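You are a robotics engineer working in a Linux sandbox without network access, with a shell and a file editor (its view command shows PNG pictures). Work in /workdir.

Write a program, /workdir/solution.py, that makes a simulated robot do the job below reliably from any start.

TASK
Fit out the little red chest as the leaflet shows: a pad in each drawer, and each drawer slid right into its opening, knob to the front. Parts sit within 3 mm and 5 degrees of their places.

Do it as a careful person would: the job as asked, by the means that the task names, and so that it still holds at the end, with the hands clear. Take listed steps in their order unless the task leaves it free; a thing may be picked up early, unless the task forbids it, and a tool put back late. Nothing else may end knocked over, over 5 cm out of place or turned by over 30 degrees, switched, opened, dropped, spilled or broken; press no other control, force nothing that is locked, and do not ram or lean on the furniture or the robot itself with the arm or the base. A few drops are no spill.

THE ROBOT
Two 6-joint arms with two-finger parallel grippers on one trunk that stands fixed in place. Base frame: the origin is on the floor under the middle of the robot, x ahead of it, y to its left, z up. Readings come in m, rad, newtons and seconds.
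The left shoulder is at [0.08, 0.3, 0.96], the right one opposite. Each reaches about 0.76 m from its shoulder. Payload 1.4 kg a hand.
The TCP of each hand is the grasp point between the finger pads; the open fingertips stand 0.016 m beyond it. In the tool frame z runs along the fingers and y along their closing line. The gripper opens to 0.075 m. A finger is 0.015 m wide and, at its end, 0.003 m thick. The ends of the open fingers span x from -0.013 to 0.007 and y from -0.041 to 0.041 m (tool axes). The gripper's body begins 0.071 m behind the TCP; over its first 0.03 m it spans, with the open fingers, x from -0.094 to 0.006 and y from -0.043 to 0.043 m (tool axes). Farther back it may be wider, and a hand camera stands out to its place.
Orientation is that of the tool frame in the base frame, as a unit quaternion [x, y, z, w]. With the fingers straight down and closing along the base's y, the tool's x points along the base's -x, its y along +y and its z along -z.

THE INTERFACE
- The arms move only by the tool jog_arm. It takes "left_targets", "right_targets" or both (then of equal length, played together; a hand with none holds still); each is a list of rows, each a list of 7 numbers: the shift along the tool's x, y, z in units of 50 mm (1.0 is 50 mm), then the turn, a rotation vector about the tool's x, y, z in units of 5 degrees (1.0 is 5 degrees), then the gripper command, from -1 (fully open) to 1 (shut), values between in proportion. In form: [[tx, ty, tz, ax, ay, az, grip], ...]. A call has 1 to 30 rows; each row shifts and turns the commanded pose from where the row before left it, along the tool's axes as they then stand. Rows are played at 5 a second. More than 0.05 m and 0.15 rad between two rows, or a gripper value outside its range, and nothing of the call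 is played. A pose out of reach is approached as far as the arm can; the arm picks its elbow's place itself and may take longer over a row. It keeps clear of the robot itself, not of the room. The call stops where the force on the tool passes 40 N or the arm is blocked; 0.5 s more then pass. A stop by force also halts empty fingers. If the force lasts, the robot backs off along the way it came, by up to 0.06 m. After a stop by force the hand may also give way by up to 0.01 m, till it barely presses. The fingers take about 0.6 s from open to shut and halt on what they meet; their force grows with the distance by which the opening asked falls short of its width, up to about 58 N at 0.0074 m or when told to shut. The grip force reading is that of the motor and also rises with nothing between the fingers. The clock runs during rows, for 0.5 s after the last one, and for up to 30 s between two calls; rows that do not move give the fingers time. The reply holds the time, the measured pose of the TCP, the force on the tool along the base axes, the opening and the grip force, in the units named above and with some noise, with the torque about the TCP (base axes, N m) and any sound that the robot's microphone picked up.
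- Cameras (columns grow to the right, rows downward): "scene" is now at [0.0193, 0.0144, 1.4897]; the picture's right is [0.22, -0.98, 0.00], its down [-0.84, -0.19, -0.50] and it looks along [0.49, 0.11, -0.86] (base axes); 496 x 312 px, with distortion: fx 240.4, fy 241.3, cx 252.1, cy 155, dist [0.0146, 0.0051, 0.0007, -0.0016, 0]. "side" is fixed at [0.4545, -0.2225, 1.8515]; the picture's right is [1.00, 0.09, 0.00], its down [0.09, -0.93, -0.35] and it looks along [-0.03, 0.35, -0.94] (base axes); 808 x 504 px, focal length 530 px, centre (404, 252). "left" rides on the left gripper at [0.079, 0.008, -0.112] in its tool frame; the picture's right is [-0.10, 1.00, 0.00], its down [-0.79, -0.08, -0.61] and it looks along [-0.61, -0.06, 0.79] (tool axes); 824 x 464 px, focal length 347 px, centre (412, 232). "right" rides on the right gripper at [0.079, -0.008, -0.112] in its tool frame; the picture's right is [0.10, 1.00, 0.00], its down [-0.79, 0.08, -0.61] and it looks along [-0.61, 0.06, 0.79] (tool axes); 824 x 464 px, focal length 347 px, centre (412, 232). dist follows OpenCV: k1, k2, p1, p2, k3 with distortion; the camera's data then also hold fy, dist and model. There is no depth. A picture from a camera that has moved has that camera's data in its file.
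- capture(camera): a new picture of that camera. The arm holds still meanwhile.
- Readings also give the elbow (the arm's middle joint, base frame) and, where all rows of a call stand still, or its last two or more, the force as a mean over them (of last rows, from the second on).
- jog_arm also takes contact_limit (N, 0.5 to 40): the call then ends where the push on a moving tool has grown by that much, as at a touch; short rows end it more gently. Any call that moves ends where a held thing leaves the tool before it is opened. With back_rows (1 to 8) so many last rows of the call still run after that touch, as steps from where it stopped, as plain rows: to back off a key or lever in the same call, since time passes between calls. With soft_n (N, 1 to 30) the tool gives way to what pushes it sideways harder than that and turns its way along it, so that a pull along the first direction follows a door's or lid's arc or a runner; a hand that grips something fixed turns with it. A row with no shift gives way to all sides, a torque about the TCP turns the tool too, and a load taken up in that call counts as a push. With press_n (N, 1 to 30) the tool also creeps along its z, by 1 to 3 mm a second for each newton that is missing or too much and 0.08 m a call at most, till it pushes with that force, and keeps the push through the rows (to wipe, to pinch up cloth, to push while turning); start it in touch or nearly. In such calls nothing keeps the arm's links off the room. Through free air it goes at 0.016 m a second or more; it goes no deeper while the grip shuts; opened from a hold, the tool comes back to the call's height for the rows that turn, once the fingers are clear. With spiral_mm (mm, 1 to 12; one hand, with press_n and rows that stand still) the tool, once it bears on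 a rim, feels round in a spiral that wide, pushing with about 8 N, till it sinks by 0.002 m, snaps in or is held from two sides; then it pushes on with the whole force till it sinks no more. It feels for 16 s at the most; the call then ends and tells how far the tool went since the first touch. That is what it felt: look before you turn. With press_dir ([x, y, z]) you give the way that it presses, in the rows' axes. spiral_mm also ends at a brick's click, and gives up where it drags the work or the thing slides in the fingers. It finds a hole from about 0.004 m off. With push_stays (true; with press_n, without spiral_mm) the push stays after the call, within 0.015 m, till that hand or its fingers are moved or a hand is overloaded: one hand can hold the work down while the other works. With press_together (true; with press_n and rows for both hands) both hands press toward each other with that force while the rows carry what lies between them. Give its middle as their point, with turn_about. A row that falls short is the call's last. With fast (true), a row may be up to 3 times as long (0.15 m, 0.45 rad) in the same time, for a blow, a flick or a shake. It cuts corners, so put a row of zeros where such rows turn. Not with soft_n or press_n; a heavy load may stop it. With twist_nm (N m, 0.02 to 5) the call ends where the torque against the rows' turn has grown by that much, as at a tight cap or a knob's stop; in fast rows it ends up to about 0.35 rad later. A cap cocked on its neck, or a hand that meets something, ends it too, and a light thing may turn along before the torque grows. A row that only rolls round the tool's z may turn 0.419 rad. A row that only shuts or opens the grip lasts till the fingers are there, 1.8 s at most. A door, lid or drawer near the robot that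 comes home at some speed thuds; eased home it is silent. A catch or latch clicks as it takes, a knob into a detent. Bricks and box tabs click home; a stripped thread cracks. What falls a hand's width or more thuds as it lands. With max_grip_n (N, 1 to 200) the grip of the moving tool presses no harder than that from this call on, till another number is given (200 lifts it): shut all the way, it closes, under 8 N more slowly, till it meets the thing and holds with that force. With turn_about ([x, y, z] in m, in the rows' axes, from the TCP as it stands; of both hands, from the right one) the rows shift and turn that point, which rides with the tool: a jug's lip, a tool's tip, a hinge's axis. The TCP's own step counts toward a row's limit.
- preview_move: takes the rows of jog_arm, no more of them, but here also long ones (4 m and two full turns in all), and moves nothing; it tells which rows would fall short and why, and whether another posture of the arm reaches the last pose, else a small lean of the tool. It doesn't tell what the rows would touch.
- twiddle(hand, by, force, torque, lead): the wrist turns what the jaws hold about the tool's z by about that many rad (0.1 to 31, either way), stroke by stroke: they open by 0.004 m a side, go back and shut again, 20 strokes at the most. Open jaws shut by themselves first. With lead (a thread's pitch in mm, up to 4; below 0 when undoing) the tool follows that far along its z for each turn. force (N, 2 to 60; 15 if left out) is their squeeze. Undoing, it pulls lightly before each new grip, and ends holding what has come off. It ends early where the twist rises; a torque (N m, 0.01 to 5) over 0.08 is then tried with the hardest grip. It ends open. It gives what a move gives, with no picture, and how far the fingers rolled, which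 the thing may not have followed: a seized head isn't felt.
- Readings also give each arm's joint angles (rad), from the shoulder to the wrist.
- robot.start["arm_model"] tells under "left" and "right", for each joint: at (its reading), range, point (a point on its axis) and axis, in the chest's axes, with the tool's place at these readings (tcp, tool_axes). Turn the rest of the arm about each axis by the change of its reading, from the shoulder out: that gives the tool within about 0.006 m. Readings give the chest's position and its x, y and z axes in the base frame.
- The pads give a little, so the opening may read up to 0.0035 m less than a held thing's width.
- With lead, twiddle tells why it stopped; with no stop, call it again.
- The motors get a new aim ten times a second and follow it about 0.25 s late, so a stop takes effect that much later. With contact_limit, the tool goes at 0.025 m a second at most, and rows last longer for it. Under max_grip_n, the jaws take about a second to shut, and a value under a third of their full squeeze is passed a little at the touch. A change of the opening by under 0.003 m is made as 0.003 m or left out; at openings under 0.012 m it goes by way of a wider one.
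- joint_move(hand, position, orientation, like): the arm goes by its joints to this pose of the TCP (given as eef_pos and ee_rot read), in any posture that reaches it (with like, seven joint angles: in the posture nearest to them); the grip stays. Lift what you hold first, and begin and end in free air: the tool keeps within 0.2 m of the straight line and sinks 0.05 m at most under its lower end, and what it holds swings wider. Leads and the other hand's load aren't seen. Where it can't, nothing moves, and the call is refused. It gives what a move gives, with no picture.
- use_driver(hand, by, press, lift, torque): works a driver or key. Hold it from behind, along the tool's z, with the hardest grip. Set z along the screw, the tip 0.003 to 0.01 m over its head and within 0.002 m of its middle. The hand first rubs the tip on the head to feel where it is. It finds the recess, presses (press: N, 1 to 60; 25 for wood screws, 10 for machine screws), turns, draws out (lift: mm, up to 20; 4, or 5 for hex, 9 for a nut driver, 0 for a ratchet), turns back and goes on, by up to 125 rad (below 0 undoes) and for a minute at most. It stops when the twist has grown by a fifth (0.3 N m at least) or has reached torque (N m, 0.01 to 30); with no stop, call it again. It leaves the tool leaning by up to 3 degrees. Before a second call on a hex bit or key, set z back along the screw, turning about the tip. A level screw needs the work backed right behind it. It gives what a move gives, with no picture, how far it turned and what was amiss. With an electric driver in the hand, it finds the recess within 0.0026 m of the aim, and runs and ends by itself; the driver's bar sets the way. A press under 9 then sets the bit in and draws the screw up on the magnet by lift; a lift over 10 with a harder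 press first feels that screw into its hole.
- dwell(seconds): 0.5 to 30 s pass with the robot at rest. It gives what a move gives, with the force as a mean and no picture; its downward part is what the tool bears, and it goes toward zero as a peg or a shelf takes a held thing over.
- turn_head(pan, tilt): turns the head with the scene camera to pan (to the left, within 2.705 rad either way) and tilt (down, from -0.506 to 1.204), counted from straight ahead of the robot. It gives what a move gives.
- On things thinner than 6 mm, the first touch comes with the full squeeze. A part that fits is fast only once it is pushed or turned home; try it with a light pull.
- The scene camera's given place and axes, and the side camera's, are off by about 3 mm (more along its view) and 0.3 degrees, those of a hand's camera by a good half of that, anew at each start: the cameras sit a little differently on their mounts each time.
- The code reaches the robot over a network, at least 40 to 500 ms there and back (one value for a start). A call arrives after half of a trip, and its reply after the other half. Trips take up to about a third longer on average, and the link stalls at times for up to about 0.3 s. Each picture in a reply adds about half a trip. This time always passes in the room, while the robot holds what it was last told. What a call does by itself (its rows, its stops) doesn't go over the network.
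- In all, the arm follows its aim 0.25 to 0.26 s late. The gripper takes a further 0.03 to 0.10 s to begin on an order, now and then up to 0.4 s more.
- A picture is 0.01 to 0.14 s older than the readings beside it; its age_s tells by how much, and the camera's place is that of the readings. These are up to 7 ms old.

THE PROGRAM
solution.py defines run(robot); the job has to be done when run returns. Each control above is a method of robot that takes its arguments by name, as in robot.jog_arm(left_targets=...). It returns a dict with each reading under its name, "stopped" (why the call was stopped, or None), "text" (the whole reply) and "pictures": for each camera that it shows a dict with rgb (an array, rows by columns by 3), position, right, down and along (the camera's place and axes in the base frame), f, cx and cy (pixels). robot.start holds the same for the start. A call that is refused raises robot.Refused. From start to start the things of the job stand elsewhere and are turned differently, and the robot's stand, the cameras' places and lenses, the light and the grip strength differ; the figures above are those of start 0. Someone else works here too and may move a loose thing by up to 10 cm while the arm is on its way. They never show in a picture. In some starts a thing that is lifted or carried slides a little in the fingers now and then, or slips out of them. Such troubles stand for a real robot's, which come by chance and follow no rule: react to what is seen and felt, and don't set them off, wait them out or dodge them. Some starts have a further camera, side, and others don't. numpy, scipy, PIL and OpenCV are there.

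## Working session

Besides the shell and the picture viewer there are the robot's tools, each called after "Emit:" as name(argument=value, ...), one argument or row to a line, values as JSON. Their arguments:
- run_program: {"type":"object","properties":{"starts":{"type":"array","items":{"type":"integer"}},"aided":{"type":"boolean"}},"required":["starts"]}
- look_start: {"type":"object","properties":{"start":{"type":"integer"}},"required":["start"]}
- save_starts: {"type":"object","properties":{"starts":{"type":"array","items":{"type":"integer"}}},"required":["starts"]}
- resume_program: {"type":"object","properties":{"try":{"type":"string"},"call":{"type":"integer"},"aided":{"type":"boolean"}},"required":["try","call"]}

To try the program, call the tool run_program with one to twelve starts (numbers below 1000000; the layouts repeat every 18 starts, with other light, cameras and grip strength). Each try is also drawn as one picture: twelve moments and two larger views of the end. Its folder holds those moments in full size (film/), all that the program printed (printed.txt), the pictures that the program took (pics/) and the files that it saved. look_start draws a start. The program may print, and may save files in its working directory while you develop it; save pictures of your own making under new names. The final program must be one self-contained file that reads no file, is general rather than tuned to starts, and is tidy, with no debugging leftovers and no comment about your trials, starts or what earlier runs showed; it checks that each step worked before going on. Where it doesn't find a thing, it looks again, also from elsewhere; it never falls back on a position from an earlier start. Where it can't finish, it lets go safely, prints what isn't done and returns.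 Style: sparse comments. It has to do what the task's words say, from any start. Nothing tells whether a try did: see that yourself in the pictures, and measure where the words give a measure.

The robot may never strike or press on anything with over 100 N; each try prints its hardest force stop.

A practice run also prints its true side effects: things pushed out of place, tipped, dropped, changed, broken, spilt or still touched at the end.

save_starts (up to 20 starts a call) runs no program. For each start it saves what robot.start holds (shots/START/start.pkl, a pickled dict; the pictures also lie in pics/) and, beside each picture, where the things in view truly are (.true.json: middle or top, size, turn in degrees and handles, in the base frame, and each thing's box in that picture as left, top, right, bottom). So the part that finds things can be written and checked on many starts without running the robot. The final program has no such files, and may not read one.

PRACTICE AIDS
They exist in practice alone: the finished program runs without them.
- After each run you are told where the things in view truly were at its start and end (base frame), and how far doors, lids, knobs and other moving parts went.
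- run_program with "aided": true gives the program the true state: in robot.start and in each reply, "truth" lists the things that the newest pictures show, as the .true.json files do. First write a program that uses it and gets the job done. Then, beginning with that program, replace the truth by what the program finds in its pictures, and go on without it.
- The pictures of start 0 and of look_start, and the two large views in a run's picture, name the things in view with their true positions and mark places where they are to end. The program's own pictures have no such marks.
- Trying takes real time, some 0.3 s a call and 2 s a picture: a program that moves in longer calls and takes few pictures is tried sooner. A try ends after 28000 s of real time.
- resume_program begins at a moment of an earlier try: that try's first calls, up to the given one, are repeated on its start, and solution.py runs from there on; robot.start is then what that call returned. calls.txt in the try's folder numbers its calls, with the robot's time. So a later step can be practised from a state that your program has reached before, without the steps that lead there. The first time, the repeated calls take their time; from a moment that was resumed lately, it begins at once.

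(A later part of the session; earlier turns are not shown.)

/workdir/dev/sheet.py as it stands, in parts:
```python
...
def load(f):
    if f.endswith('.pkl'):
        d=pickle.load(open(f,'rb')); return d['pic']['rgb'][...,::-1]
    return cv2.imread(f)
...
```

Emit:
run_program(
  starts=[0,1,2,3,4,5,6,7,8],
  aided=true,
)

```text
start 0: the program ran to its end; ended at 91 s after 84 calls; force stops 0; side effects: none; picture: runs/006_start0/film.png
truly, at the start (base frame, m): drawer chest case middle [0.367, 0.091, 0.785], turned 116.0 degrees; card drawer middle [0.541, -0.148, 0.755], turned -27.0 degrees; brooch pad middle [0.445, 0.388, 0.751], turned -74.0 degrees; card drawer middle [0.435, 0.227, 0.755], turned -39.0 degrees; brooch pad middle [0.686, -0.019, 0.751], turned -12.0 degrees; card drawer middle [0.498, -0.016, 0.755], turned -42.0 degrees; ring pad middle [0.408, 0.479, 0.751], turned -34.0 degrees; card drawer middle [0.223, 0.267, 0.755], turned -82.0 degrees; ring pad middle [0.61, 0.102, 0.751], turned -67.0 degrees; leaflet middle [0.69, 0.389, 0.873], turned -44.0 degrees
truly, at the end (base frame, m): drawer chest case middle [0.367, 0.091, 0.785], turned 116.0 degrees; card drawer middle [0.541, -0.148, 0.755], turned -27.0 degrees; brooch pad middle [0.445, 0.388, 0.751], turned -74.0 degrees; card drawer middle [0.435, 0.227, 0.755], turned -39.0 degrees; brooch pad middle [0.686, -0.019, 0.751], turned -12.0 degrees; card drawer middle [0.498, -0.016, 0.755], turned -42.0 degrees; ring pad middle [0.408, 0.479, 0.751], turned -34.0 degrees; card drawer middle [0.223, 0.267, 0.755], turned -82.0 degrees; ring pad middle [0.61, 0.102, 0.751], turned -67.0 degrees
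left jgo 9 [0.4 0.5 0.3] None
right jgo 9 [-1.6 -2.   0.4] None
left jgo 10 [-2.5  0.   2.2] None
left jgo 5 [ 0.3 -0.3 -2.4] None
left jgo 6 [ 0.9 -3.1 -2.2] None
left jgo 11 [2.7 0.6 6.1] None
left jgo 20 [2.2 3.1 1. ] None
right jgo 17 [1.1 0.9 3.6] None
right jgo 7 [ 0.1 -0.1  4.3] None
right jgo 4 [-2.6 -0.5 -5.6] None
right jgo 21 [ 4.7 -1.2 -0.5] None

start 1: the program ran to its end; ended at 107 s after 96 calls; force stops 0; side effects: none; picture: runs/006_start1/film.png
truly, at the start (base frame, m): drawer chest case middle [0.539, 0.094, 0.785], turned 110.0 degrees; card drawer middle [0.368, -0.168, 0.755], turned -98.0 degrees; brooch pad middle [0.507, 0.246, 0.751], turned -96.0 degrees; card drawer middle [0.352, 0.192, 0.755], turned 126.0 degrees; brooch pad middle [0.559, -0.175, 0.751], turned 41.0 degrees; card drawer middle [0.331, -0.051, 0.755], turned -59.0 degrees; ring pad middle [0.492, 0.36, 0.751], turned -67.0 degrees; card drawer middle [0.31, 0.368, 0.755], turned -166.0 degrees; ring pad middle [0.471, -0.027, 0.751], turned -87.0 degrees; movement cover middle [0.435, -0.4, 0.756], turned 0.0 degrees
truly, at the end (base frame, m): drawer chest case middle [0.539, 0.094, 0.785], turned 110.0 degrees; card drawer middle [0.368, -0.168, 0.755], turned -98.0 degrees; brooch pad middle [0.507, 0.246, 0.751], turned -96.0 degrees; card drawer middle [0.352, 0.192, 0.755], turned 126.0 degrees; brooch pad middle [0.559, -0.175, 0.751], turned 41.0 degrees; card drawer middle [0.331, -0.051, 0.755], turned -59.0 degrees; ring pad middle [0.492, 0.36, 0.751], turned -67.0 degrees; card drawer middle [0.31, 0.368, 0.755], turned -166.0 degrees; ring pad middle [0.471, -0.027, 0.751], turned -87.0 degrees; movement cover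 middle [0.435, -0.4, 0.756], turned 0.0 degrees; long divider middle [0.455, -0.49, 0.761], turned 0.0 degrees; short divider middle [0.455, -0.535, 0.761], turned 0.0 degrees; short divider middle [0.455, -0.58, 0.761], turned 0.0 degrees; divider rack middle [0.455, -0.535, 0.748], turned -90.0 degrees; parts rest middle [0.46, -0.4, 0.747], turned 0.0 degrees; wing knob middle [0.505, -0.4, 0.759], turned -90.0 degrees
left jgo 9 [0.  0.  0.2] None
right jgo 15 [ 1.7 -0.8  0.4] None
left jgo 18 [-4.4  2.7  2.4] None
left jgo 6 [0.3 0.7 1.7] None
left jgo 6 [ 3.1  1.2 -1. ] None
left jgo 6 [-0.4 -1.   3.7] None
left jgo 14 [-0.7  0.4 -1.2] None
left jgo 19 [ 0.9 -0.5 -3.2] None
right jgo 23 [-1.2 -3.7  2.1] None
right jgo 6 [-0.7 -0.2 -2.5] None
right jgo 6 [-0.2  2.6  1.6] None
right jgo 11 [ 2.2 -0.3 -3.4] None
right jgo 5 [-2.2  0.7  4.3] None
right jgo 20 [ 0.  -3.3  1. ] None

start 2: the program ran to its end; ended at 65 s after 46 calls; force stops 0; side effects: none; picture: runs/006_start2/film.png
truly, at the start (base frame, m): drawer chest case middle [0.528, 0.085, 0.785], turned -23.0 degrees; card drawer middle [0.438, -0.277, 0.755], turned -83.0 degrees; brooch pad middle [0.533, 0.228, 0.751], turned -82.0 degrees; card drawer middle [0.376, 0.216, 0.755], turned -92.0 degrees; brooch pad middle [0.615, -0.275, 0.751], turned -90.0 degrees; card drawer middle [0.435, -0.107, 0.755], turned -66.0 degrees; ring pad middle [0.526, 0.332, 0.751], turned -97.0 degrees; card drawer middle [0.389, 0.299, 0.755], turned 97.0 degrees; ring pad middle [0.567, -0.177, 0.751], turned -88.0 degrees; movement cover middle [0.485, -0.45, 0.756], turned 0.0 degrees; long divider middle [0.505, -0.54, 0.761], turned 0.0 degrees; parts rest middle [0.51,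 -0.45, 0.747], turned 0.0 degrees; short divider middle [0.505, -0.585, 0.761], turned 0.0 degrees; wing knob middle [0.555, -0.45, 0.759], turned -90.0 degrees; divider rack middle [0.505, -0.585, 0.748], turned -90.0 degrees; short divider middle [0.505, -0.63, 0.761], turned 0.0 degrees
truly, at the end (base frame, m): drawer chest case middle [0.455, 0.078, 0.785], turned -22.0 degrees; card drawer middle [0.438, -0.277, 0.755], turned -83.0 degrees; brooch pad middle [0.533, 0.228, 0.751], turned -82.0 degrees; card drawer middle [0.376, 0.216, 0.755], turned -92.0 degrees; brooch pad middle [0.615, -0.275, 0.751], turned -90.0 degrees; card drawer middle [0.435, -0.107, 0.755], turned -66.0 degrees; ring pad middle [0.526, 0.332, 0.751], turned -97.0 degrees; card drawer middle [0.389, 0.299, 0.755], turned 97.0 degrees; ring pad middle [0.567, -0.177, 0.751], turned -88.0 degrees; movement cover middle [0.485, -0.45, 0.756], turned 0.0 degrees; long divider middle [0.505, -0.54, 0.761], turned 0.0 degrees; short divider middle [0.505, -0.585, 0.761], turned 0.0 degrees; divider rack middle [0.505, -0.585, 0.748], turned -90.0 degrees; short divider middle [0.505, -0.63, 0.761], turned 0.0 degrees; parts rest middle [0.51, -0.45, 0.747], turned 0.0 degrees
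left jgo 12 [-2.5  0.7 -1.3] None
right jgo 9 [ 1.  -0.9 -0.3] None
left jgo 14 [-1.8  0.8  3.2] None
left jgo 5 [-1.5 -0.3  3.6] None
left jgo 5 [ 2.2 -0.6 -1.2] None
left jgo 5 [-2.  -0.9  4.4] None
left jgo 4 [ 0.   0.9 -1.8] None
left jgo 9 [ 0.4 -0.6 -4. ] None
right jgo 20 [-2.9 -1.2  1.8] None
right jgo 8 [ 0.   0.3 -1. ] None
right jgo 5 [-1.6  3.1  2.6] None
right jgo 6 [ 1.2 -0.  -2. ] None
right jgo 4 [0.2 2.5 3. ] None
right jgo 18 [ 1.7 -4.3  0.4] None

start 3: the program ran to its end; ended at 67 s after 42 calls; force stops 0; side effects: none; picture: runs/006_start3/film.png
truly, at the start (base frame, m): drawer chest case middle [0.41, 0.051, 0.785], turned 66.0 degrees; card drawer middle [0.24, -0.207, 0.755], turned -139.0 degrees; brooch pad middle [0.575, -0.03, 0.751], turned -165.0 degrees; card drawer middle [0.574, 0.116, 0.755], turned -119.0 degrees; brooch pad middle [0.38, -0.285, 0.751], turned -1.0 degrees; card drawer middle [0.309, -0.049, 0.755], turned -141.0 degrees; ring pad middle [0.721, 0.154, 0.751], turned 88.0 degrees; card drawer middle [0.599, 0.26, 0.755], turned -153.0 degrees; ring pad middle [0.436, -0.122, 0.751], turned -168.0 degrees; movement cover middle [0.166, -0.378, 0.756], turned -45.0 degrees; parts rest middle [0.184, -0.396, 0.747], turned -45.0 degrees; wing knob middle [0.216, -0.428, 0.759], turned -135.0 degrees; long divider middle [0.117, -0.456, 0.761], turned -45.0 degrees; leaflet middle [0.672, -0.27, 0.873], turned -124.0 degrees; short divider middle [0.085, -0.488, 0.761], turned -45.0 degrees
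truly, at the end (base frame, m): drawer chest case middle [0.41, 0.051, 0.785], turned 66.0 degrees; card drawer middle [0.24, -0.207, 0.755], turned -139.0 degrees; brooch pad middle [0.575, -0.03, 0.751], turned -165.0 degrees; card drawer middle [0.574, 0.116, 0.755], turned -119.0 degrees; brooch pad middle [0.38, -0.285, 0.751], turned -1.0 degrees; card drawer middle [0.309, -0.049, 0.755], turned -141.0 degrees; ring pad middle [0.721, 0.154, 0.751], turned 88.0 degrees; card drawer middle [0.599, 0.26, 0.755], turned -153.0 degrees; ring pad middle [0.436, -0.122, 0.751], turned -168.0 degrees; short divider middle [0.085, -0.488, 0.761], turned -45.0 degrees; long divider middle [0.117, -0.456, 0.761], turned -45.0 degrees; short divider middle [0.053, -0.52, 0.761], turned -45.0 degrees; divider rack middle [0.085, -0.488, 0.748], turned -135.0 degrees; wing knob middle [0.216, -0.428, 0.759], turned -135.0 degrees; movement cover middle [0.166, -0.378, 0.756], turned -45.0 degrees; parts rest middle [0.184, -0.396, 0.747], turned -45.0 degrees
left jgo 9 [ 0.  -0.5 -1. ] None
right jgo 10 [2.9 1.8 1.1] None
left jgo 14 [-6.4  0.9 -0.1] None
left jgo 7 [-4.1 -2.6  4.5] None
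left jgo 3 [-0.2 -2.3 -0.9] None
left jgo 7 [1.3 1.  4. ] None
left jgo 17 [ 1.9  0.3 -0.6] None
right jgo 23 [-2.4  1.4  4.2] None
right jgo 8 [-0.5  0.4  5.8] None
right jgo 9 [ 2.4 -2.   0.2] None
right jgo 19 [-0.2 -1.5  2.1] None
right jgo 20 [-0.7  0.5  3.1] None
right jgo 21 [ 2.5 -3.1  1.1] None

start 4: the program ran to its end; ended at 71 s after 46 calls; force stops 0; side effects: none; picture: runs/006_start4/film.png
truly, at the start (base frame, m): drawer chest case middle [0.456, 0.033, 0.785], turned 66.0 degrees; card drawer middle [0.207, -0.177, 0.755], turned 36.0 degrees; brooch pad middle [0.648, 0.056, 0.751], turned -155.0 degrees; card drawer middle [0.515, 0.17, 0.755], turned -143.0 degrees; brooch pad middle [0.373, -0.305, 0.751], turned -137.0 degrees; card drawer middle [0.315, -0.083, 0.755], turned -141.0 degrees; ring pad middle [0.725, 0.182, 0.751], turned -115.0 degrees; card drawer middle [0.606, 0.237, 0.755], turned 35.0 degrees; ring pad middle [0.395, -0.182, 0.751], turned -111.0 degrees; movement cover middle [0.166, -0.378, 0.756], turned -45.0 degrees; parts rest middle [0.184, -0.396, 0.747], turned -45.0 degrees; wing knob middle [0.216, -0.428, 0.759], turned -135.0 degrees; long divider middle [0.117, -0.456, 0.761], turned -45.0 degrees; leaflet middle [0.708, -0.247, 0.873], turned -129.0 degrees
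truly, at the end (base frame, m): drawer chest case middle [0.502, -0.018, 0.785], turned 64.0 degrees; card drawer middle [0.207, -0.177, 0.755], turned 36.0 degrees; brooch pad middle [0.648, 0.056, 0.751], turned -155.0 degrees; card drawer middle [0.515, 0.17, 0.755], turned -143.0 degrees; brooch pad middle [0.373, -0.305, 0.751], turned -137.0 degrees; card drawer middle [0.315, -0.083, 0.755], turned -141.0 degrees; ring pad middle [0.725, 0.182, 0.751], turned -115.0 degrees; card drawer middle [0.606, 0.237, 0.755], turned 35.0 degrees; ring pad middle [0.395, -0.182, 0.751], turned -111.0 degrees; short divider middle [0.085, -0.488, 0.761], turned -45.0 degrees; long divider middle [0.117, -0.456, 0.761], turned -45.0 degrees; short divider middle [0.053, -0.52, 0.761], turned -45.0 degrees; wing knob middle [0.216, -0.428, 0.759], turned -135.0 degrees; divider rack middle [0.085, -0.488, 0.748], turned -135.0 degrees; movement cover middle [0.166, -0.378, 0.756], turned -45.0 degrees; parts rest middle [0.184, -0.396, 0.747], turned -45.0 degrees
left jgo 9 [ 0.   1.5 -0.5] None
right jgo 12 [ 0.6 -2.3 -0.2] None
left jgo 15 [-0.3 -2.   3.3] None
left jgo 7 [ 0.5 -1.8  5.2] None
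left jgo 4 [-0.3  0.4 -6. ] None
left jgo 6 [-0.1 -4.1  4.3] None
left jgo 6 [-0.9 -0.8 -2.9] None
left jgo 17 [2.1 2.3 0.4] None
right jgo 23 [-1.6 -0.2  2.8] None
right jgo 20 [0.5 0.4 0.8] None
right jgo 22 [-3.7  1.9 41. ] None
right jgo 6 [-2.2 -1.2 41.7] None
right jgo 6 [-2.1  0.  43.5] None
right jgo 13 [ 1.  -2.9 41.6] None

start 5: the program ran to its end; ended at 65 s after 42 calls; force stops 0; side effects: none; picture: runs/006_start5/film.png
truly, at the start (base frame, m): drawer chest case middle [0.436, 0.078, 0.785], turned 71.0 degrees; card drawer middle [0.257, -0.256, 0.755], turned -39.0 degrees; brooch pad middle [0.629, -0.04, 0.751], turned -109.0 degrees; card drawer middle [0.586, 0.133, 0.755], turned -110.0 degrees; brooch pad middle [0.501, -0.309, 0.751], turned -133.0 degrees; card drawer middle [0.307, -0.105, 0.755], turned -169.0 degrees; ring pad middle [0.712, 0.014, 0.751], turned -154.0 degrees; card drawer middle [0.655, 0.213, 0.755], turned -152.0 degrees; ring pad middle [0.521, -0.146, 0.751], turned -79.0 degrees; wing knob middle [0.216, -0.428, 0.759], turned -135.0 degrees; long divider middle [0.117, -0.456, 0.761], turned -45.0 degrees; movement cover middle [0.166, -0.378, 0.756], turned -45.0 degrees; parts rest middle [0.184, -0.396, 0.747], turned -45.0 degrees; short divider middle [0.085, -0.488, 0.761], turned -45.0 degrees; divider rack middle [0.085, -0.488, 0.748], turned -135.0 degrees; short divider middle [0.053, -0.52, 0.761], turned -45.0 degrees
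truly, at the end (base frame, m): drawer chest case middle [0.436, 0.078, 0.785], turned 71.0 degrees; card drawer middle [0.257, -0.256, 0.755], turned -39.0 degrees; brooch pad middle [0.629, -0.04, 0.751], turned -109.0 degrees; card drawer middle [0.586, 0.133, 0.755], turned -110.0 degrees; brooch pad middle [0.501, -0.309, 0.751], turned -133.0 degrees; card drawer middle [0.307, -0.105, 0.755], turned -169.0 degrees; ring pad middle [0.712, 0.014, 0.751], turned -154.0 degrees; card drawer middle [0.655, 0.213, 0.755], turned -152.0 degrees; ring pad middle [0.521, -0.146, 0.751], turned -79.0 degrees; long divider middle [0.117, -0.456, 0.761], turned -45.0 degrees; short divider middle [0.085, -0.488, 0.761], turned -45.0 degrees; short divider middle [0.053, -0.52, 0.761], turned -45.0 degrees; divider rack middle [0.085, -0.488, 0.748], turned -135.0 degrees; wing knob middle [0.216, -0.428, 0.759], turned -135.0 degrees; movement cover middle [0.166, -0.378, 0.756], turned -45.0 degrees; parts rest middle [0.184, -0.396, 0.747], turned -45.0 degrees
left jgo 9 [ 0.3 -0.5 -0.9] None
right jgo 9 [ 0.6 -0.3  1.3] None
left jgo 13 [ 1.2 -0.8  2.4] None
left jgo 7 [ 1.4 -1.1  3.9] None
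left jgo 3 [ 2.3 -0.4  1. ] None
left jgo 19 [-0.2  3.1 -0.5] None
right jgo 25 [-2.1 -1.4  3.2] None
right jgo 11 [-0.6  1.9  2. ] None
right jgo 10 [-2.9 -4.4  1.8] None
right jgo 9 [ 0.8  1.9 -6.2] None
right jgo 19 [ 2.3 -0.6 -0. ] None
right jgo 12 [-3.9  1.3  2.8] None
right jgo 17 [ 1.5 -1.3  0.6] None

start 6: the program ran to its end; ended at 83 s after 96 calls; force stops 0; side effects: none; picture: runs/006_start6/film.png
truly, at the start (base frame, m): drawer chest case middle [0.536, 0.078, 0.785], turned 163.0 degrees; card drawer middle [0.405, -0.243, 0.755], turned 72.0 degrees; brooch pad middle [0.529, 0.193, 0.751], turned -77.0 degrees; card drawer middle [0.402, 0.191, 0.755], turned -86.0 degrees; brooch pad middle [0.558, -0.289, 0.751], turned -63.0 degrees; card drawer middle [0.448, -0.06, 0.755], turned -101.0 degrees; ring pad middle [0.688, 0.296, 0.751], turned -112.0 degrees; card drawer middle [0.35, 0.293, 0.755], turned -107.0 degrees; ring pad middle [0.572, -0.183, 0.751], turned -100.0 degrees; movement cover middle [0.485, -0.45, 0.756], turned 0.0 degrees; long divider middle [0.505, -0.54, 0.761], turned 0.0 degrees; parts rest middle [0.51, -0.45, 0.747], turned 0.0 degrees; short divider middle [0.505, -0.585, 0.761], turned 0.0 degrees; divider rack middle [0.505, -0.585, 0.748], turned -90.0 degrees; wing knob middle [0.555, -0.45, 0.759], turned -90.0 degrees; short divider middle [0.505, -0.63, 0.761], turned 0.0 degrees
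truly, at the end (base frame, m): drawer chest case middle [0.536, 0.078, 0.785], turned 163.0 degrees; card drawer middle [0.405, -0.243, 0.755], turned 72.0 degrees; brooch pad middle [0.529, 0.193, 0.751], turned -77.0 degrees; card drawer middle [0.402, 0.191, 0.755], turned -86.0 degrees; brooch pad middle [0.558, -0.289, 0.751], turned -63.0 degrees; card drawer middle [0.448, -0.06, 0.755], turned -101.0 degrees; ring pad middle [0.688, 0.296, 0.751], turned -112.0 degrees; card drawer middle [0.35, 0.293, 0.755], turned -107.0 degrees; ring pad middle [0.572, -0.183, 0.751], turned -100.0 degrees; movement cover middle [0.485, -0.45, 0.756], turned 0.0 degrees; long divider middle [0.505, -0.54, 0.761], turned 0.0 degrees; short divider middle [0.505, -0.585, 0.761], turned 0.0 degrees; parts rest middle [0.51, -0.45, 0.747], turned 0.0 degrees; divider rack middle [0.505, -0.585, 0.748], turned -90.0 degrees; short divider middle [0.505, -0.63, 0.761], turned 0.0 degrees
left jgo 9 [0.1 0.  0.7] None
right jgo 9 [ 1.4 -0.4  0.7] None
left jgo 14 [-0.9  0.8  5.1] None
left jgo 5 [-2.2 -1.9  3.5] None
left jgo 4 [ 1.5 -0.4 -1.1] None
left jgo 7 [0.2 0.5 6.3] None
left jgo 9 [ 1.5  1.7 -1.6] None
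left jgo 11 [ 1.9 -0.4 -2. ] None
right jgo 21 [-4.  -2.7  1.6] None
right jgo 13 [ 1.1  2.1 -4.3] None
right jgo 7 [0.2 1.2 3.9] None
right jgo 7 [-1.4  1.1 -5.2] None
right jgo 5 [-2.6  1.7  8.2] None
right jgo 18 [ 0.8 -2.4 -1.7] None

start 7: the program ran to its end; ended at 79 s after 46 calls; force stops 0; side effects: none; picture: runs/006_start7/film.png
truly, at the start (base frame, m): drawer chest case middle [0.507, -0.064, 0.785], turned 93.0 degrees; card drawer middle [0.372, -0.304, 0.755], turned -91.0 degrees; brooch pad middle [0.55, 0.188, 0.751], turned -90.0 degrees; card drawer middle [0.335, 0.074, 0.755], turned -62.0 degrees; brooch pad middle [0.685, -0.311, 0.751], turned -78.0 degrees; card drawer middle [0.354, -0.179, 0.755], turned -133.0 degrees; ring pad middle [0.617, 0.277, 0.751], turned -87.0 degrees; card drawer middle [0.337, 0.25, 0.755], turned -89.0 degrees; ring pad middle [0.516, -0.199, 0.751], turned 69.0 degrees
truly, at the end (base frame, m): drawer chest case middle [0.569, -0.033, 0.785], turned 94.0 degrees; card drawer middle [0.372, -0.304, 0.755], turned -91.0 degrees; brooch pad middle [0.55, 0.188, 0.751], turned -90.0 degrees; card drawer middle [0.335, 0.074, 0.755], turned -62.0 degrees; brooch pad middle [0.685, -0.311, 0.751], turned -78.0 degrees; card drawer middle [0.354, -0.179, 0.755], turned -133.0 degrees; ring pad middle [0.617, 0.277, 0.751], turned -87.0 degrees; card drawer middle [0.337, 0.25, 0.755], turned -89.0 degrees; ring pad middle [0.516, -0.199, 0.751], turned 69.0 degrees; movement cover middle [0.485, -0.5, 0.756], turned 0.0 degrees; long divider middle [0.505, -0.59, 0.761], turned 0.0 degrees; parts rest middle [0.51, -0.5, 0.747], turned 0.0 degrees; short divider middle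 [0.505, -0.635, 0.761], turned 0.0 degrees
left jgo 14 [-0.7  0.4  0.5] None
right jgo 12 [ 0.3 -0.6  1. ] None
left jgo 23 [2.2 0.7 7. ] None
left jgo 8 [-1.8  0.2 -4.2] None
left jgo 6 [ 2.8  0.3 -1.7] None
left jgo 9 [-1.1  1.   6.5] None
left jgo 8 [ 0.8  0.1 -0.5] None
left jgo 9 [-3.3 -2.2 -2. ] None
right jgo 17 [ 0.8 -1.7  3.5] None
right jgo 6 [2.6 0.5 0.7] None
right jgo 8 [-0.7  1.5  3.9] None
right jgo 8 [ 2.2  1.8 -2.3] None
right jgo 4 [-0.9 -0.5  1.5] None
right jgo 16 [ 1.3 -2.3 -0.1] None

start 8: the program ran to its end; ended at 75 s after 46 calls; force stops 0; side effects: none; picture: runs/006_start8/film.png
truly, at the start (base frame, m): drawer chest case middle [0.318, -0.173, 0.785], turned -4.0 degrees; card drawer middle [0.36, -0.399, 0.755], turned 64.0 degrees; brooch pad middle [0.451, 0.004, 0.751], turned -58.0 degrees; card drawer middle [0.3, -0.001, 0.755], turned -117.0 degrees; brooch pad middle [0.61, -0.415, 0.751], turned -63.0 degrees; card drawer middle [0.353, -0.294, 0.755], turned -90.0 degrees; ring pad middle [0.577, 0.116, 0.751], turned -74.0 degrees; card drawer middle [0.301, 0.127, 0.755], turned -96.0 degrees; ring pad middle [0.46, -0.186, 0.751], turned -131.0 degrees; movement cover middle [0.435, -0.6, 0.756], turned 0.0 degrees; parts rest middle [0.46, -0.6, 0.747], turned 0.0 degrees; wing knob middle [0.505, -0.6, 0.759], turned -90.0 degrees
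truly, at the end (base frame, m): drawer chest case middle [0.318, -0.173, 0.785], turned -4.0 degrees; card drawer middle [0.36, -0.399, 0.755], turned 64.0 degrees; brooch pad middle [0.451, 0.004, 0.751], turned -58.0 degrees; card drawer middle [0.3, -0.001, 0.755], turned -117.0 degrees; brooch pad middle [0.61, -0.415, 0.751], turned -63.0 degrees; card drawer middle [0.353, -0.294, 0.755], turned -90.0 degrees; ring pad middle [0.577, 0.116, 0.751], turned -74.0 degrees; card drawer middle [0.301, 0.127, 0.755], turned -96.0 degrees; ring pad middle [0.46, -0.186, 0.751], turned -131.0 degrees; movement cover middle [0.435, -0.6, 0.756], turned 0.0 degrees; parts rest middle [0.46, -0.6, 0.747], turned 0.0 degrees; long divider middle [0.455, -0.69, 0.761], turned 0.0 degrees; wing knob middle [0.505, -0.6, 0.759], turned -90.0 degrees; short divider middle [0.455, -0.735, 0.761], turned 0.0 degrees; divider rack middle [0.455, -0.735, 0.748], turned -90.0 degrees
left jgo 16 [ 0.  -1.  -1.1] None
right jgo 9 [ 1.1 -0.5 -1.6] None
left jgo 21 [ 0.7  2.8 -0.7] None
left jgo 17 [-1.4 -1.5  1.8] None
left jgo 5 [-3.1  2.7  1.6] None
left jgo 7 [ 4.1  1.5 -1.7] None
left jgo 12 [-1.3  0.4 -4. ] None
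right jgo 20 [ 0.7 -2.4  1.7] None
right jgo 16 [-1.3  2.4 -1.1] None
right jgo 10 [-1.6 -1.9 -1. ] None
right jgo 15 [ 0.1 -0.3  4.1] None
right jgo 9 [ 5.4 -0.6  1.3] None
right jgo 6 [-0.9 -1.9  1.8] None
right jgo 14 [ 1.2 -1.  -0.4] None
```

```bash
cd /workdir; sed -i "s/; print(h,'jgo'.*$//" dev/mot.py
```

```text
(no output)
```

Emit:
run_program(
  starts=[9,10,11,12,13,14,15,16,17],
  aided=true,
)

```text
start 9: the program ran to its end; ended at 67 s after 46 calls; force stops 0; side effects: none; picture: runs/007_start9/film.png
truly, at the start (base frame, m): drawer chest case middle [0.417, -0.238, 0.785], turned 52.0 degrees; card drawer middle [0.403, -0.552, 0.755], turned -77.0 degrees; brooch pad middle [0.564, -0.058, 0.751], turned -100.0 degrees; card drawer middle [0.368, -0.107, 0.755], turned -93.0 degrees; brooch pad middle [0.52, -0.552, 0.751], turned -149.0 degrees; card drawer middle [0.415, -0.409, 0.755], turned -140.0 degrees; ring pad middle [0.658, 0.023, 0.751], turned -101.0 degrees; card drawer middle [0.431, 0.013, 0.755], turned -93.0 degrees; ring pad middle [0.53, -0.366, 0.751], turned -99.0 degrees
truly, at the end (base frame, m): drawer chest case middle [0.417, -0.238, 0.785], turned 52.0 degrees; card drawer middle [0.403, -0.552, 0.755], turned -77.0 degrees; brooch pad middle [0.564, -0.058, 0.751], turned -100.0 degrees; card drawer middle [0.368, -0.107, 0.755], turned -93.0 degrees; brooch pad middle [0.52, -0.552, 0.751], turned -149.0 degrees; card drawer middle [0.415, -0.409, 0.755], turned -140.0 degrees; ring pad middle [0.658, 0.023, 0.751], turned -101.0 degrees; card drawer middle [0.431, 0.013, 0.755], turned -93.0 degrees; ring pad middle [0.53, -0.366, 0.751], turned -99.0 degrees

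start 10: the program ran to its end; ended at 68 s after 46 calls; force stops 0; side effects: none; picture: runs/007_start10/film.png
truly, at the start (base frame, m): drawer chest case middle [0.506, -0.088, 0.785], turned 61.0 degrees; card drawer middle [0.295, -0.412, 0.755], turned -95.0 degrees; brooch pad middle [0.482, 0.037, 0.751], turned -82.0 degrees; card drawer middle [0.22, -0.084, 0.755], turned -7.0 degrees; brooch pad middle [0.52, -0.384, 0.751], turned -78.0 degrees; card drawer middle [0.299, -0.233, 0.755], turned 132.0 degrees; ring pad middle [0.483, 0.153, 0.751], turned -96.0 degrees; card drawer middle [0.303, 0.068, 0.755], turned -56.0 degrees; ring pad middle [0.463, -0.276, 0.751], turned -59.0 degrees; leaflet middle [0.703, -0.167, 0.873], turned -91.0 degrees
truly, at the end (base frame, m): drawer chest case middle [0.506, -0.088, 0.785], turned 61.0 degrees; card drawer middle [0.295, -0.412, 0.755], turned -95.0 degrees; brooch pad middle [0.482, 0.037, 0.751], turned -82.0 degrees; card drawer middle [0.22, -0.084, 0.755], turned -7.0 degrees; brooch pad middle [0.52, -0.384, 0.751], turned -78.0 degrees; card drawer middle [0.299, -0.233, 0.755], turned 132.0 degrees; ring pad middle [0.483, 0.153, 0.751], turned -96.0 degrees; card drawer middle [0.303, 0.068, 0.755], turned -56.0 degrees; ring pad middle [0.463, -0.276, 0.751], turned -59.0 degrees; movement cover middle [0.385, -0.6, 0.756], turned 0.0 degrees; parts rest middle [0.41, -0.6, 0.747], turned 0.0 degrees; long divider middle [0.405, -0.69, 0.761], turned 0.0 degrees; wing knob middle [0.455, -0.6, 0.759], turned -90.0 degrees; short divider middle [0.405, -0.735, 0.761], turned 0.0 degrees; divider rack middle [0.405, -0.735, 0.748], turned -90.0 degrees; short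 divider middle [0.405, -0.78, 0.761], turned 0.0 degrees

start 11: the program ran to its end; ended at 70 s after 46 calls; force stops 0; side effects: none; picture: runs/007_start11/film.png
truly, at the start (base frame, m): drawer chest case middle [0.52, 0.047, 0.785], turned -3.0 degrees; card drawer middle [0.4, -0.326, 0.755], turned -13.0 degrees; brooch pad middle [0.535, 0.174, 0.751], turned -67.0 degrees; card drawer middle [0.311, 0.115, 0.755], turned -114.0 degrees; brooch pad middle [0.631, -0.316, 0.751], turned -56.0 degrees; card drawer middle [0.305, -0.087, 0.755], turned -168.0 degrees; ring pad middle [0.536, 0.274, 0.751], turned -56.0 degrees; card drawer middle [0.373, 0.244, 0.755], turned -55.0 degrees; ring pad middle [0.473, -0.126, 0.751], turned 7.0 degrees
truly, at the end (base frame, m): drawer chest case middle [0.52, 0.047, 0.785], turned -3.0 degrees; card drawer middle [0.4, -0.326, 0.755], turned -13.0 degrees; brooch pad middle [0.535, 0.174, 0.751], turned -67.0 degrees; card drawer middle [0.311, 0.115, 0.755], turned -114.0 degrees; brooch pad middle [0.631, -0.316, 0.751], turned -56.0 degrees; card drawer middle [0.305, -0.087, 0.755], turned -168.0 degrees; ring pad middle [0.536, 0.274, 0.751], turned -56.0 degrees; card drawer middle [0.373, 0.244, 0.755], turned -55.0 degrees; ring pad middle [0.473, -0.126, 0.751], turned 7.0 degrees; movement cover middle [0.435, -0.5, 0.756], turned 0.0 degrees; parts rest middle [0.46, -0.5, 0.747], turned 0.0 degrees; long divider middle [0.455, -0.59, 0.761], turned 0.0 degrees; short divider middle [0.455, -0.635, 0.761], turned 0.0 degrees; divider rack middle [0.455, -0.635, 0.748], turned -90.0 degrees; wing knob middle [0.505, -0.5, 0.759], turned -90.0 degrees; short divider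 middle [0.455, -0.68, 0.761], turned 0.0 degrees

start 12: the program ran to its end; ended at 57 s after 38 calls; force stops 0; side effects: none; picture: runs/007_start12/film.png
truly, at the start (base frame, m): drawer chest case middle [0.4, 0.041, 0.785], turned -53.0 degrees; card drawer middle [0.208, -0.135, 0.755], turned -138.0 degrees; brooch pad middle [0.629, -0.043, 0.751], turned 147.0 degrees; card drawer middle [0.524, 0.098, 0.755], turned -168.0 degrees; brooch pad middle [0.328, -0.222, 0.751], turned -70.0 degrees; card drawer middle [0.516, -0.123, 0.755], turned -141.0 degrees; ring pad middle [0.742, 0.042, 0.751], turned -119.0 degrees; card drawer middle [0.65, 0.219, 0.755], turned -163.0 degrees; ring pad middle [0.379, -0.118, 0.751], turned -149.0 degrees; movement cover middle [0.166, -0.378, 0.756], turned -45.0 degrees; parts rest middle [0.184, -0.396, 0.747], turned -45.0 degrees; wing knob middle [0.216, -0.428, 0.759], turned -135.0 degrees; divider rack middle [0.085, -0.488, 0.748], turned -135.0 degrees
truly, at the end (base frame, m): drawer chest case middle [0.4, 0.041, 0.785], turned -53.0 degrees; card drawer middle [0.208, -0.135, 0.755], turned -138.0 degrees; brooch pad middle [0.629, -0.043, 0.751], turned 147.0 degrees; card drawer middle [0.524, 0.098, 0.755], turned -168.0 degrees; brooch pad middle [0.328, -0.222, 0.751], turned -70.0 degrees; card drawer middle [0.516, -0.123, 0.755], turned -141.0 degrees; ring pad middle [0.742, 0.042, 0.751], turned -119.0 degrees; card drawer middle [0.65, 0.219, 0.755], turned -163.0 degrees; ring pad middle [0.379, -0.118, 0.751], turned -149.0 degrees; long divider middle [0.117, -0.456, 0.761], turned -45.0 degrees; short divider middle [0.085, -0.488, 0.761], turned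 -45.0 degrees; short divider middle [0.053, -0.52, 0.761], turned -45.0 degrees; wing knob middle [0.216, -0.428, 0.759], turned -135.0 degrees; divider rack middle [0.085, -0.488, 0.748], turned -135.0 degrees; movement cover middle [0.166, -0.378, 0.756], turned -45.0 degrees; parts rest middle [0.184, -0.396, 0.747], turned -45.0 degrees

start 13: the program ran to its end; ended at 61 s after 46 calls; force stops 0; side effects: none; picture: runs/007_start13/film.png
truly, at the start (base frame, m): drawer chest case middle [0.547, 0.065, 0.785], turned -98.0 degrees; card drawer middle [0.442, -0.248, 0.755], turned -92.0 degrees; brooch pad middle [0.529, 0.199, 0.751], turned 84.0 degrees; card drawer middle [0.37, 0.176, 0.755], turned -90.0 degrees; brooch pad middle [0.578, -0.286, 0.751], turned -64.0 degrees; card drawer middle [0.375, -0.101, 0.755], turned -142.0 degrees; ring pad middle [0.55, 0.339, 0.751], turned -70.0 degrees; card drawer middle [0.403, 0.303, 0.755], turned 48.0 degrees; ring pad middle [0.503, -0.094, 0.751], turned -104.0 degrees; movement cover middle [0.485, -0.45, 0.756], turned 0.0 degrees; parts rest middle [0.51, -0.45, 0.747], turned 0.0 degrees
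truly, at the end (base frame, m): drawer chest case middle [0.547, 0.065, 0.785], turned -98.0 degrees; card drawer middle [0.509, -0.2, 0.755], turned -95.0 degrees; brooch pad middle [0.529, 0.199, 0.751], turned 84.0 degrees; card drawer middle [0.37, 0.176, 0.755], turned -90.0 degrees; brooch pad middle [0.578, -0.286, 0.751], turned -64.0 degrees; card drawer middle [0.375, -0.101, 0.755], turned -142.0 degrees; ring pad middle [0.55, 0.339, 0.751], turned -70.0 degrees; card drawer middle [0.403, 0.303, 0.755], turned 48.0 degrees; ring pad middle [0.503, -0.094, 0.751], turned -104.0 degrees; movement cover middle [0.485, -0.45, 0.756], turned 0.0 degrees; long divider middle [0.505, -0.54, 0.761], turned 0.0 degrees; short divider middle [0.505, -0.585, 0.761], turned 0.0 degrees; parts rest middle [0.51, -0.45, 0.747], turned 0.0 degrees; divider rack middle [0.505, -0.585, 0.748], turned -90.0 degrees; short divider middle [0.505, -0.63, 0.761], turned 0.0 degrees

start 14: the program ran to its end; ended at 80 s after 46 calls; force stops 0; side effects: none; picture: runs/007_start14/film.png
truly, at the start (base frame, m): drawer chest case middle [0.515, -0.066, 0.785], turned -1.0 degrees; card drawer middle [0.389, -0.372, 0.755], turned -30.0 degrees; brooch pad middle [0.549, 0.04, 0.751], turned -115.0 degrees; card drawer middle [0.358, 0.024, 0.755], turned -66.0 degrees; brooch pad middle [0.446, -0.244, 0.751], turned -86.0 degrees; card drawer middle [0.332, -0.124, 0.755], turned -110.0 degrees; ring pad middle [0.515, 0.14, 0.751], turned -93.0 degrees; card drawer middle [0.368, 0.17, 0.755], turned -43.0 degrees; ring pad middle [0.568, -0.173, 0.751], turned -80.0 degrees
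truly, at the end (base frame, m): drawer chest case middle [0.515, -0.066, 0.785], turned -1.0 degrees; card drawer middle [0.389, -0.372, 0.755], turned -30.0 degrees; brooch pad middle [0.549, 0.04, 0.751], turned -115.0 degrees; card drawer middle [0.358, 0.024, 0.755], turned -66.0 degrees; brooch pad middle [0.446, -0.244, 0.751], turned -86.0 degrees; card drawer middle [0.332, -0.124, 0.755], turned -110.0 degrees; ring pad middle [0.588, 0.157, 0.751], turned -94.0 degrees; card drawer middle [0.368, 0.17, 0.755], turned -43.0 degrees; ring pad middle [0.568, -0.173, 0.751], turned -80.0 degrees; movement cover middle [0.485, -0.55, 0.756], turned 0.0 degrees; parts rest middle [0.51, -0.55, 0.747], turned 0.0 degrees; long divider middle [0.505, -0.64, 0.761], turned 0.0 degrees

start 15: the program ran to its end; ended at 66 s after 46 calls; force stops 0; side effects: none; picture: runs/007_start15/film.png
truly, at the start (base frame, m): drawer chest case middle [0.532, 0.065, 0.785], turned -156.0 degrees; card drawer middle [0.445, -0.244, 0.755], turned -101.0 degrees; brooch pad middle [0.557, 0.201, 0.751], turned -79.0 degrees; card drawer middle [0.345, 0.124, 0.755], turned -125.0 degrees; brooch pad middle [0.579, -0.234, 0.751], turned -94.0 degrees; card drawer middle [0.352, -0.124, 0.755], turned -109.0 degrees; ring pad middle [0.55, 0.294, 0.751], turned -69.0 degrees; card drawer middle [0.391, 0.266, 0.755], turned 176.0 degrees; ring pad middle [0.502, -0.153, 0.751], turned -97.0 degrees; movement cover middle [0.485, -0.45, 0.756], turned 0.0 degrees; long divider middle [0.505, -0.54, 0.761], turned 0.0 degrees; parts rest middle [0.51, -0.45, 0.747], turned 0.0 degrees; short divider middle [0.505, -0.585, 0.761], turned 0.0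 degrees; divider rack middle [0.505, -0.585, 0.748], turned -90.0 degrees; wing knob middle [0.555, -0.45, 0.759], turned -90.0 degrees; short divider middle [0.505, -0.63, 0.761], turned 0.0 degrees
truly, at the end (base frame, m): drawer chest case middle [0.532, 0.065, 0.785], turned -156.0 degrees; card drawer middle [0.445, -0.244, 0.755], turned -101.0 degrees; brooch pad middle [0.557, 0.201, 0.751], turned -79.0 degrees; card drawer middle [0.345, 0.124, 0.755], turned -125.0 degrees; brooch pad middle [0.579, -0.234, 0.751], turned -94.0 degrees; card drawer middle [0.352, -0.124, 0.755], turned -109.0 degrees; ring pad middle [0.55, 0.294, 0.751], turned -69.0 degrees; card drawer middle [0.391, 0.266, 0.755], turned 176.0 degrees; ring pad middle [0.502, -0.153, 0.751], turned -97.0 degrees; movement cover middle [0.485, -0.45, 0.756], turned 0.0 degrees; long divider middle [0.505, -0.54, 0.761], turned 0.0 degrees; short divider middle [0.505, -0.585, 0.761], turned 0.0 degrees; parts rest middle [0.51, -0.45, 0.747], turned 0.0 degrees; divider rack middle [0.505, -0.585, 0.748], turned -90.0 degrees; short divider middle [0.505, -0.63, 0.761], turned 0.0 degrees

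start 16: the program ran to its end; ended at 71 s after 46 calls; force stops 0; side effects: none; picture: runs/007_start16/film.png
truly, at the start (base frame, m): drawer chest case middle [0.543, -0.002, 0.785], turned -79.0 degrees; card drawer middle [0.393, -0.301, 0.755], turned -61.0 degrees; brooch pad middle [0.496, 0.193, 0.751], turned 93.0 degrees; card drawer middle [0.285, 0.114, 0.755], turned -85.0 degrees; brooch pad middle [0.577, -0.312, 0.751], turned -81.0 degrees; card drawer middle [0.295, -0.104, 0.755], turned -84.0 degrees; ring pad middle [0.571, 0.272, 0.751], turned -85.0 degrees; card drawer middle [0.298, 0.198, 0.755], turned -83.0 degrees; ring pad middle [0.529, -0.144, 0.751], turned -87.0 degrees
truly, at the end (base frame, m): drawer chest case middle [0.543, -0.002, 0.785], turned -79.0 degrees; card drawer middle [0.393, -0.301, 0.755], turned -61.0 degrees; brooch pad middle [0.496, 0.193, 0.751], turned 93.0 degrees; card drawer middle [0.285, 0.114, 0.755], turned -85.0 degrees; brooch pad middle [0.577, -0.312, 0.751], turned -81.0 degrees; card drawer middle [0.295, -0.104, 0.755], turned -84.0 degrees; ring pad middle [0.571, 0.272, 0.751], turned -85.0 degrees; card drawer middle [0.298, 0.198, 0.755], turned -83.0 degrees; ring pad middle [0.529, -0.144, 0.751], turned -87.0 degrees; movement cover middle [0.435, -0.5, 0.756], turned 0.0 degrees; long divider middle [0.455, -0.59, 0.761], turned 0.0 degrees; parts rest middle [0.46, -0.5, 0.747], turned 0.0 degrees; short divider middle [0.455, -0.635, 0.761], turned 0.0 degrees; divider rack middle [0.455, -0.635, 0.748], turned -90.0 degrees; short divider middle [0.455, -0.68, 0.761], turned 0.0 degrees; wing knob middle [0.505, -0.5, 0.759], turned -90.0 degrees

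start 17: the program ran to its end; ended at 64 s after 42 calls; force stops 0; side effects: none; picture: runs/007_start17/film.png
truly, at the start (base frame, m): drawer chest case middle [0.385, -0.261, 0.785], turned -80.0 degrees; card drawer middle [0.398, -0.568, 0.755], turned -85.0 degrees; brooch pad middle [0.529, -0.177, 0.751], turned -73.0 degrees; card drawer middle [0.364, -0.142, 0.755], turned -88.0 degrees; brooch pad middle [0.557, -0.553, 0.751], turned -96.0 degrees; card drawer middle [0.349, -0.419, 0.755], turned -73.0 degrees; ring pad middle [0.668, -0.026, 0.751], turned -91.0 degrees; card drawer middle [0.383, 0.032, 0.755], turned -110.0 degrees; ring pad middle [0.549, -0.366, 0.751], turned -61.0 degrees
truly, at the end (base frame, m): drawer chest case middle [0.385, -0.261, 0.785], turned -80.0 degrees; card drawer middle [0.398, -0.568, 0.755], turned -85.0 degrees; brooch pad middle [0.529, -0.177, 0.751], turned -73.0 degrees; card drawer middle [0.364, -0.142, 0.755], turned -88.0 degrees; brooch pad middle [0.557, -0.553, 0.751], turned -96.0 degrees; card drawer middle [0.349, -0.419, 0.755], turned -73.0 degrees; ring pad middle [0.668, -0.026, 0.751], turned -91.0 degrees; card drawer middle [0.383, 0.032, 0.755], turned -110.0 degrees; ring pad middle [0.549, -0.366, 0.751], turned -61.0 degrees
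```

```bash
cd /workdir; ls runs; python3 - <<'E'
import pickle,glob,numpy as np,cv2
ims=[]
for s in (0,3,5,6,9,12,14,17):
    f=glob.glob(f'runs/*_start{s}/shot01.pkl')[-1] if s!=16 else None
    f=sorted(glob.glob(f'runs/00[67]_start{s}/shot01.pkl'))[-1]
    im=pickle.load(open(f,'rb'))['pic']['rgb'][...,::-1]
    ims.append(cv2.resize(im[30:250,60:440],None,fx=2,fy=2,interpolation=cv2.INTER_CUBIC))
cv2.imwrite('dev/a.png',np.vstack([np.hstack(ims[i:i+2]) for i in range(0,8,2)]))
E
```

```text
002_start16
003_start16
004_start8
005_start7
006_start0
006_start1
006_start2
006_start3
006_start4
006_start5
006_start6
006_start7
006_start8
007_start10
007_start11
007_start12
007_start13
007_start14
007_start15
007_start16
007_start17
007_start9
```

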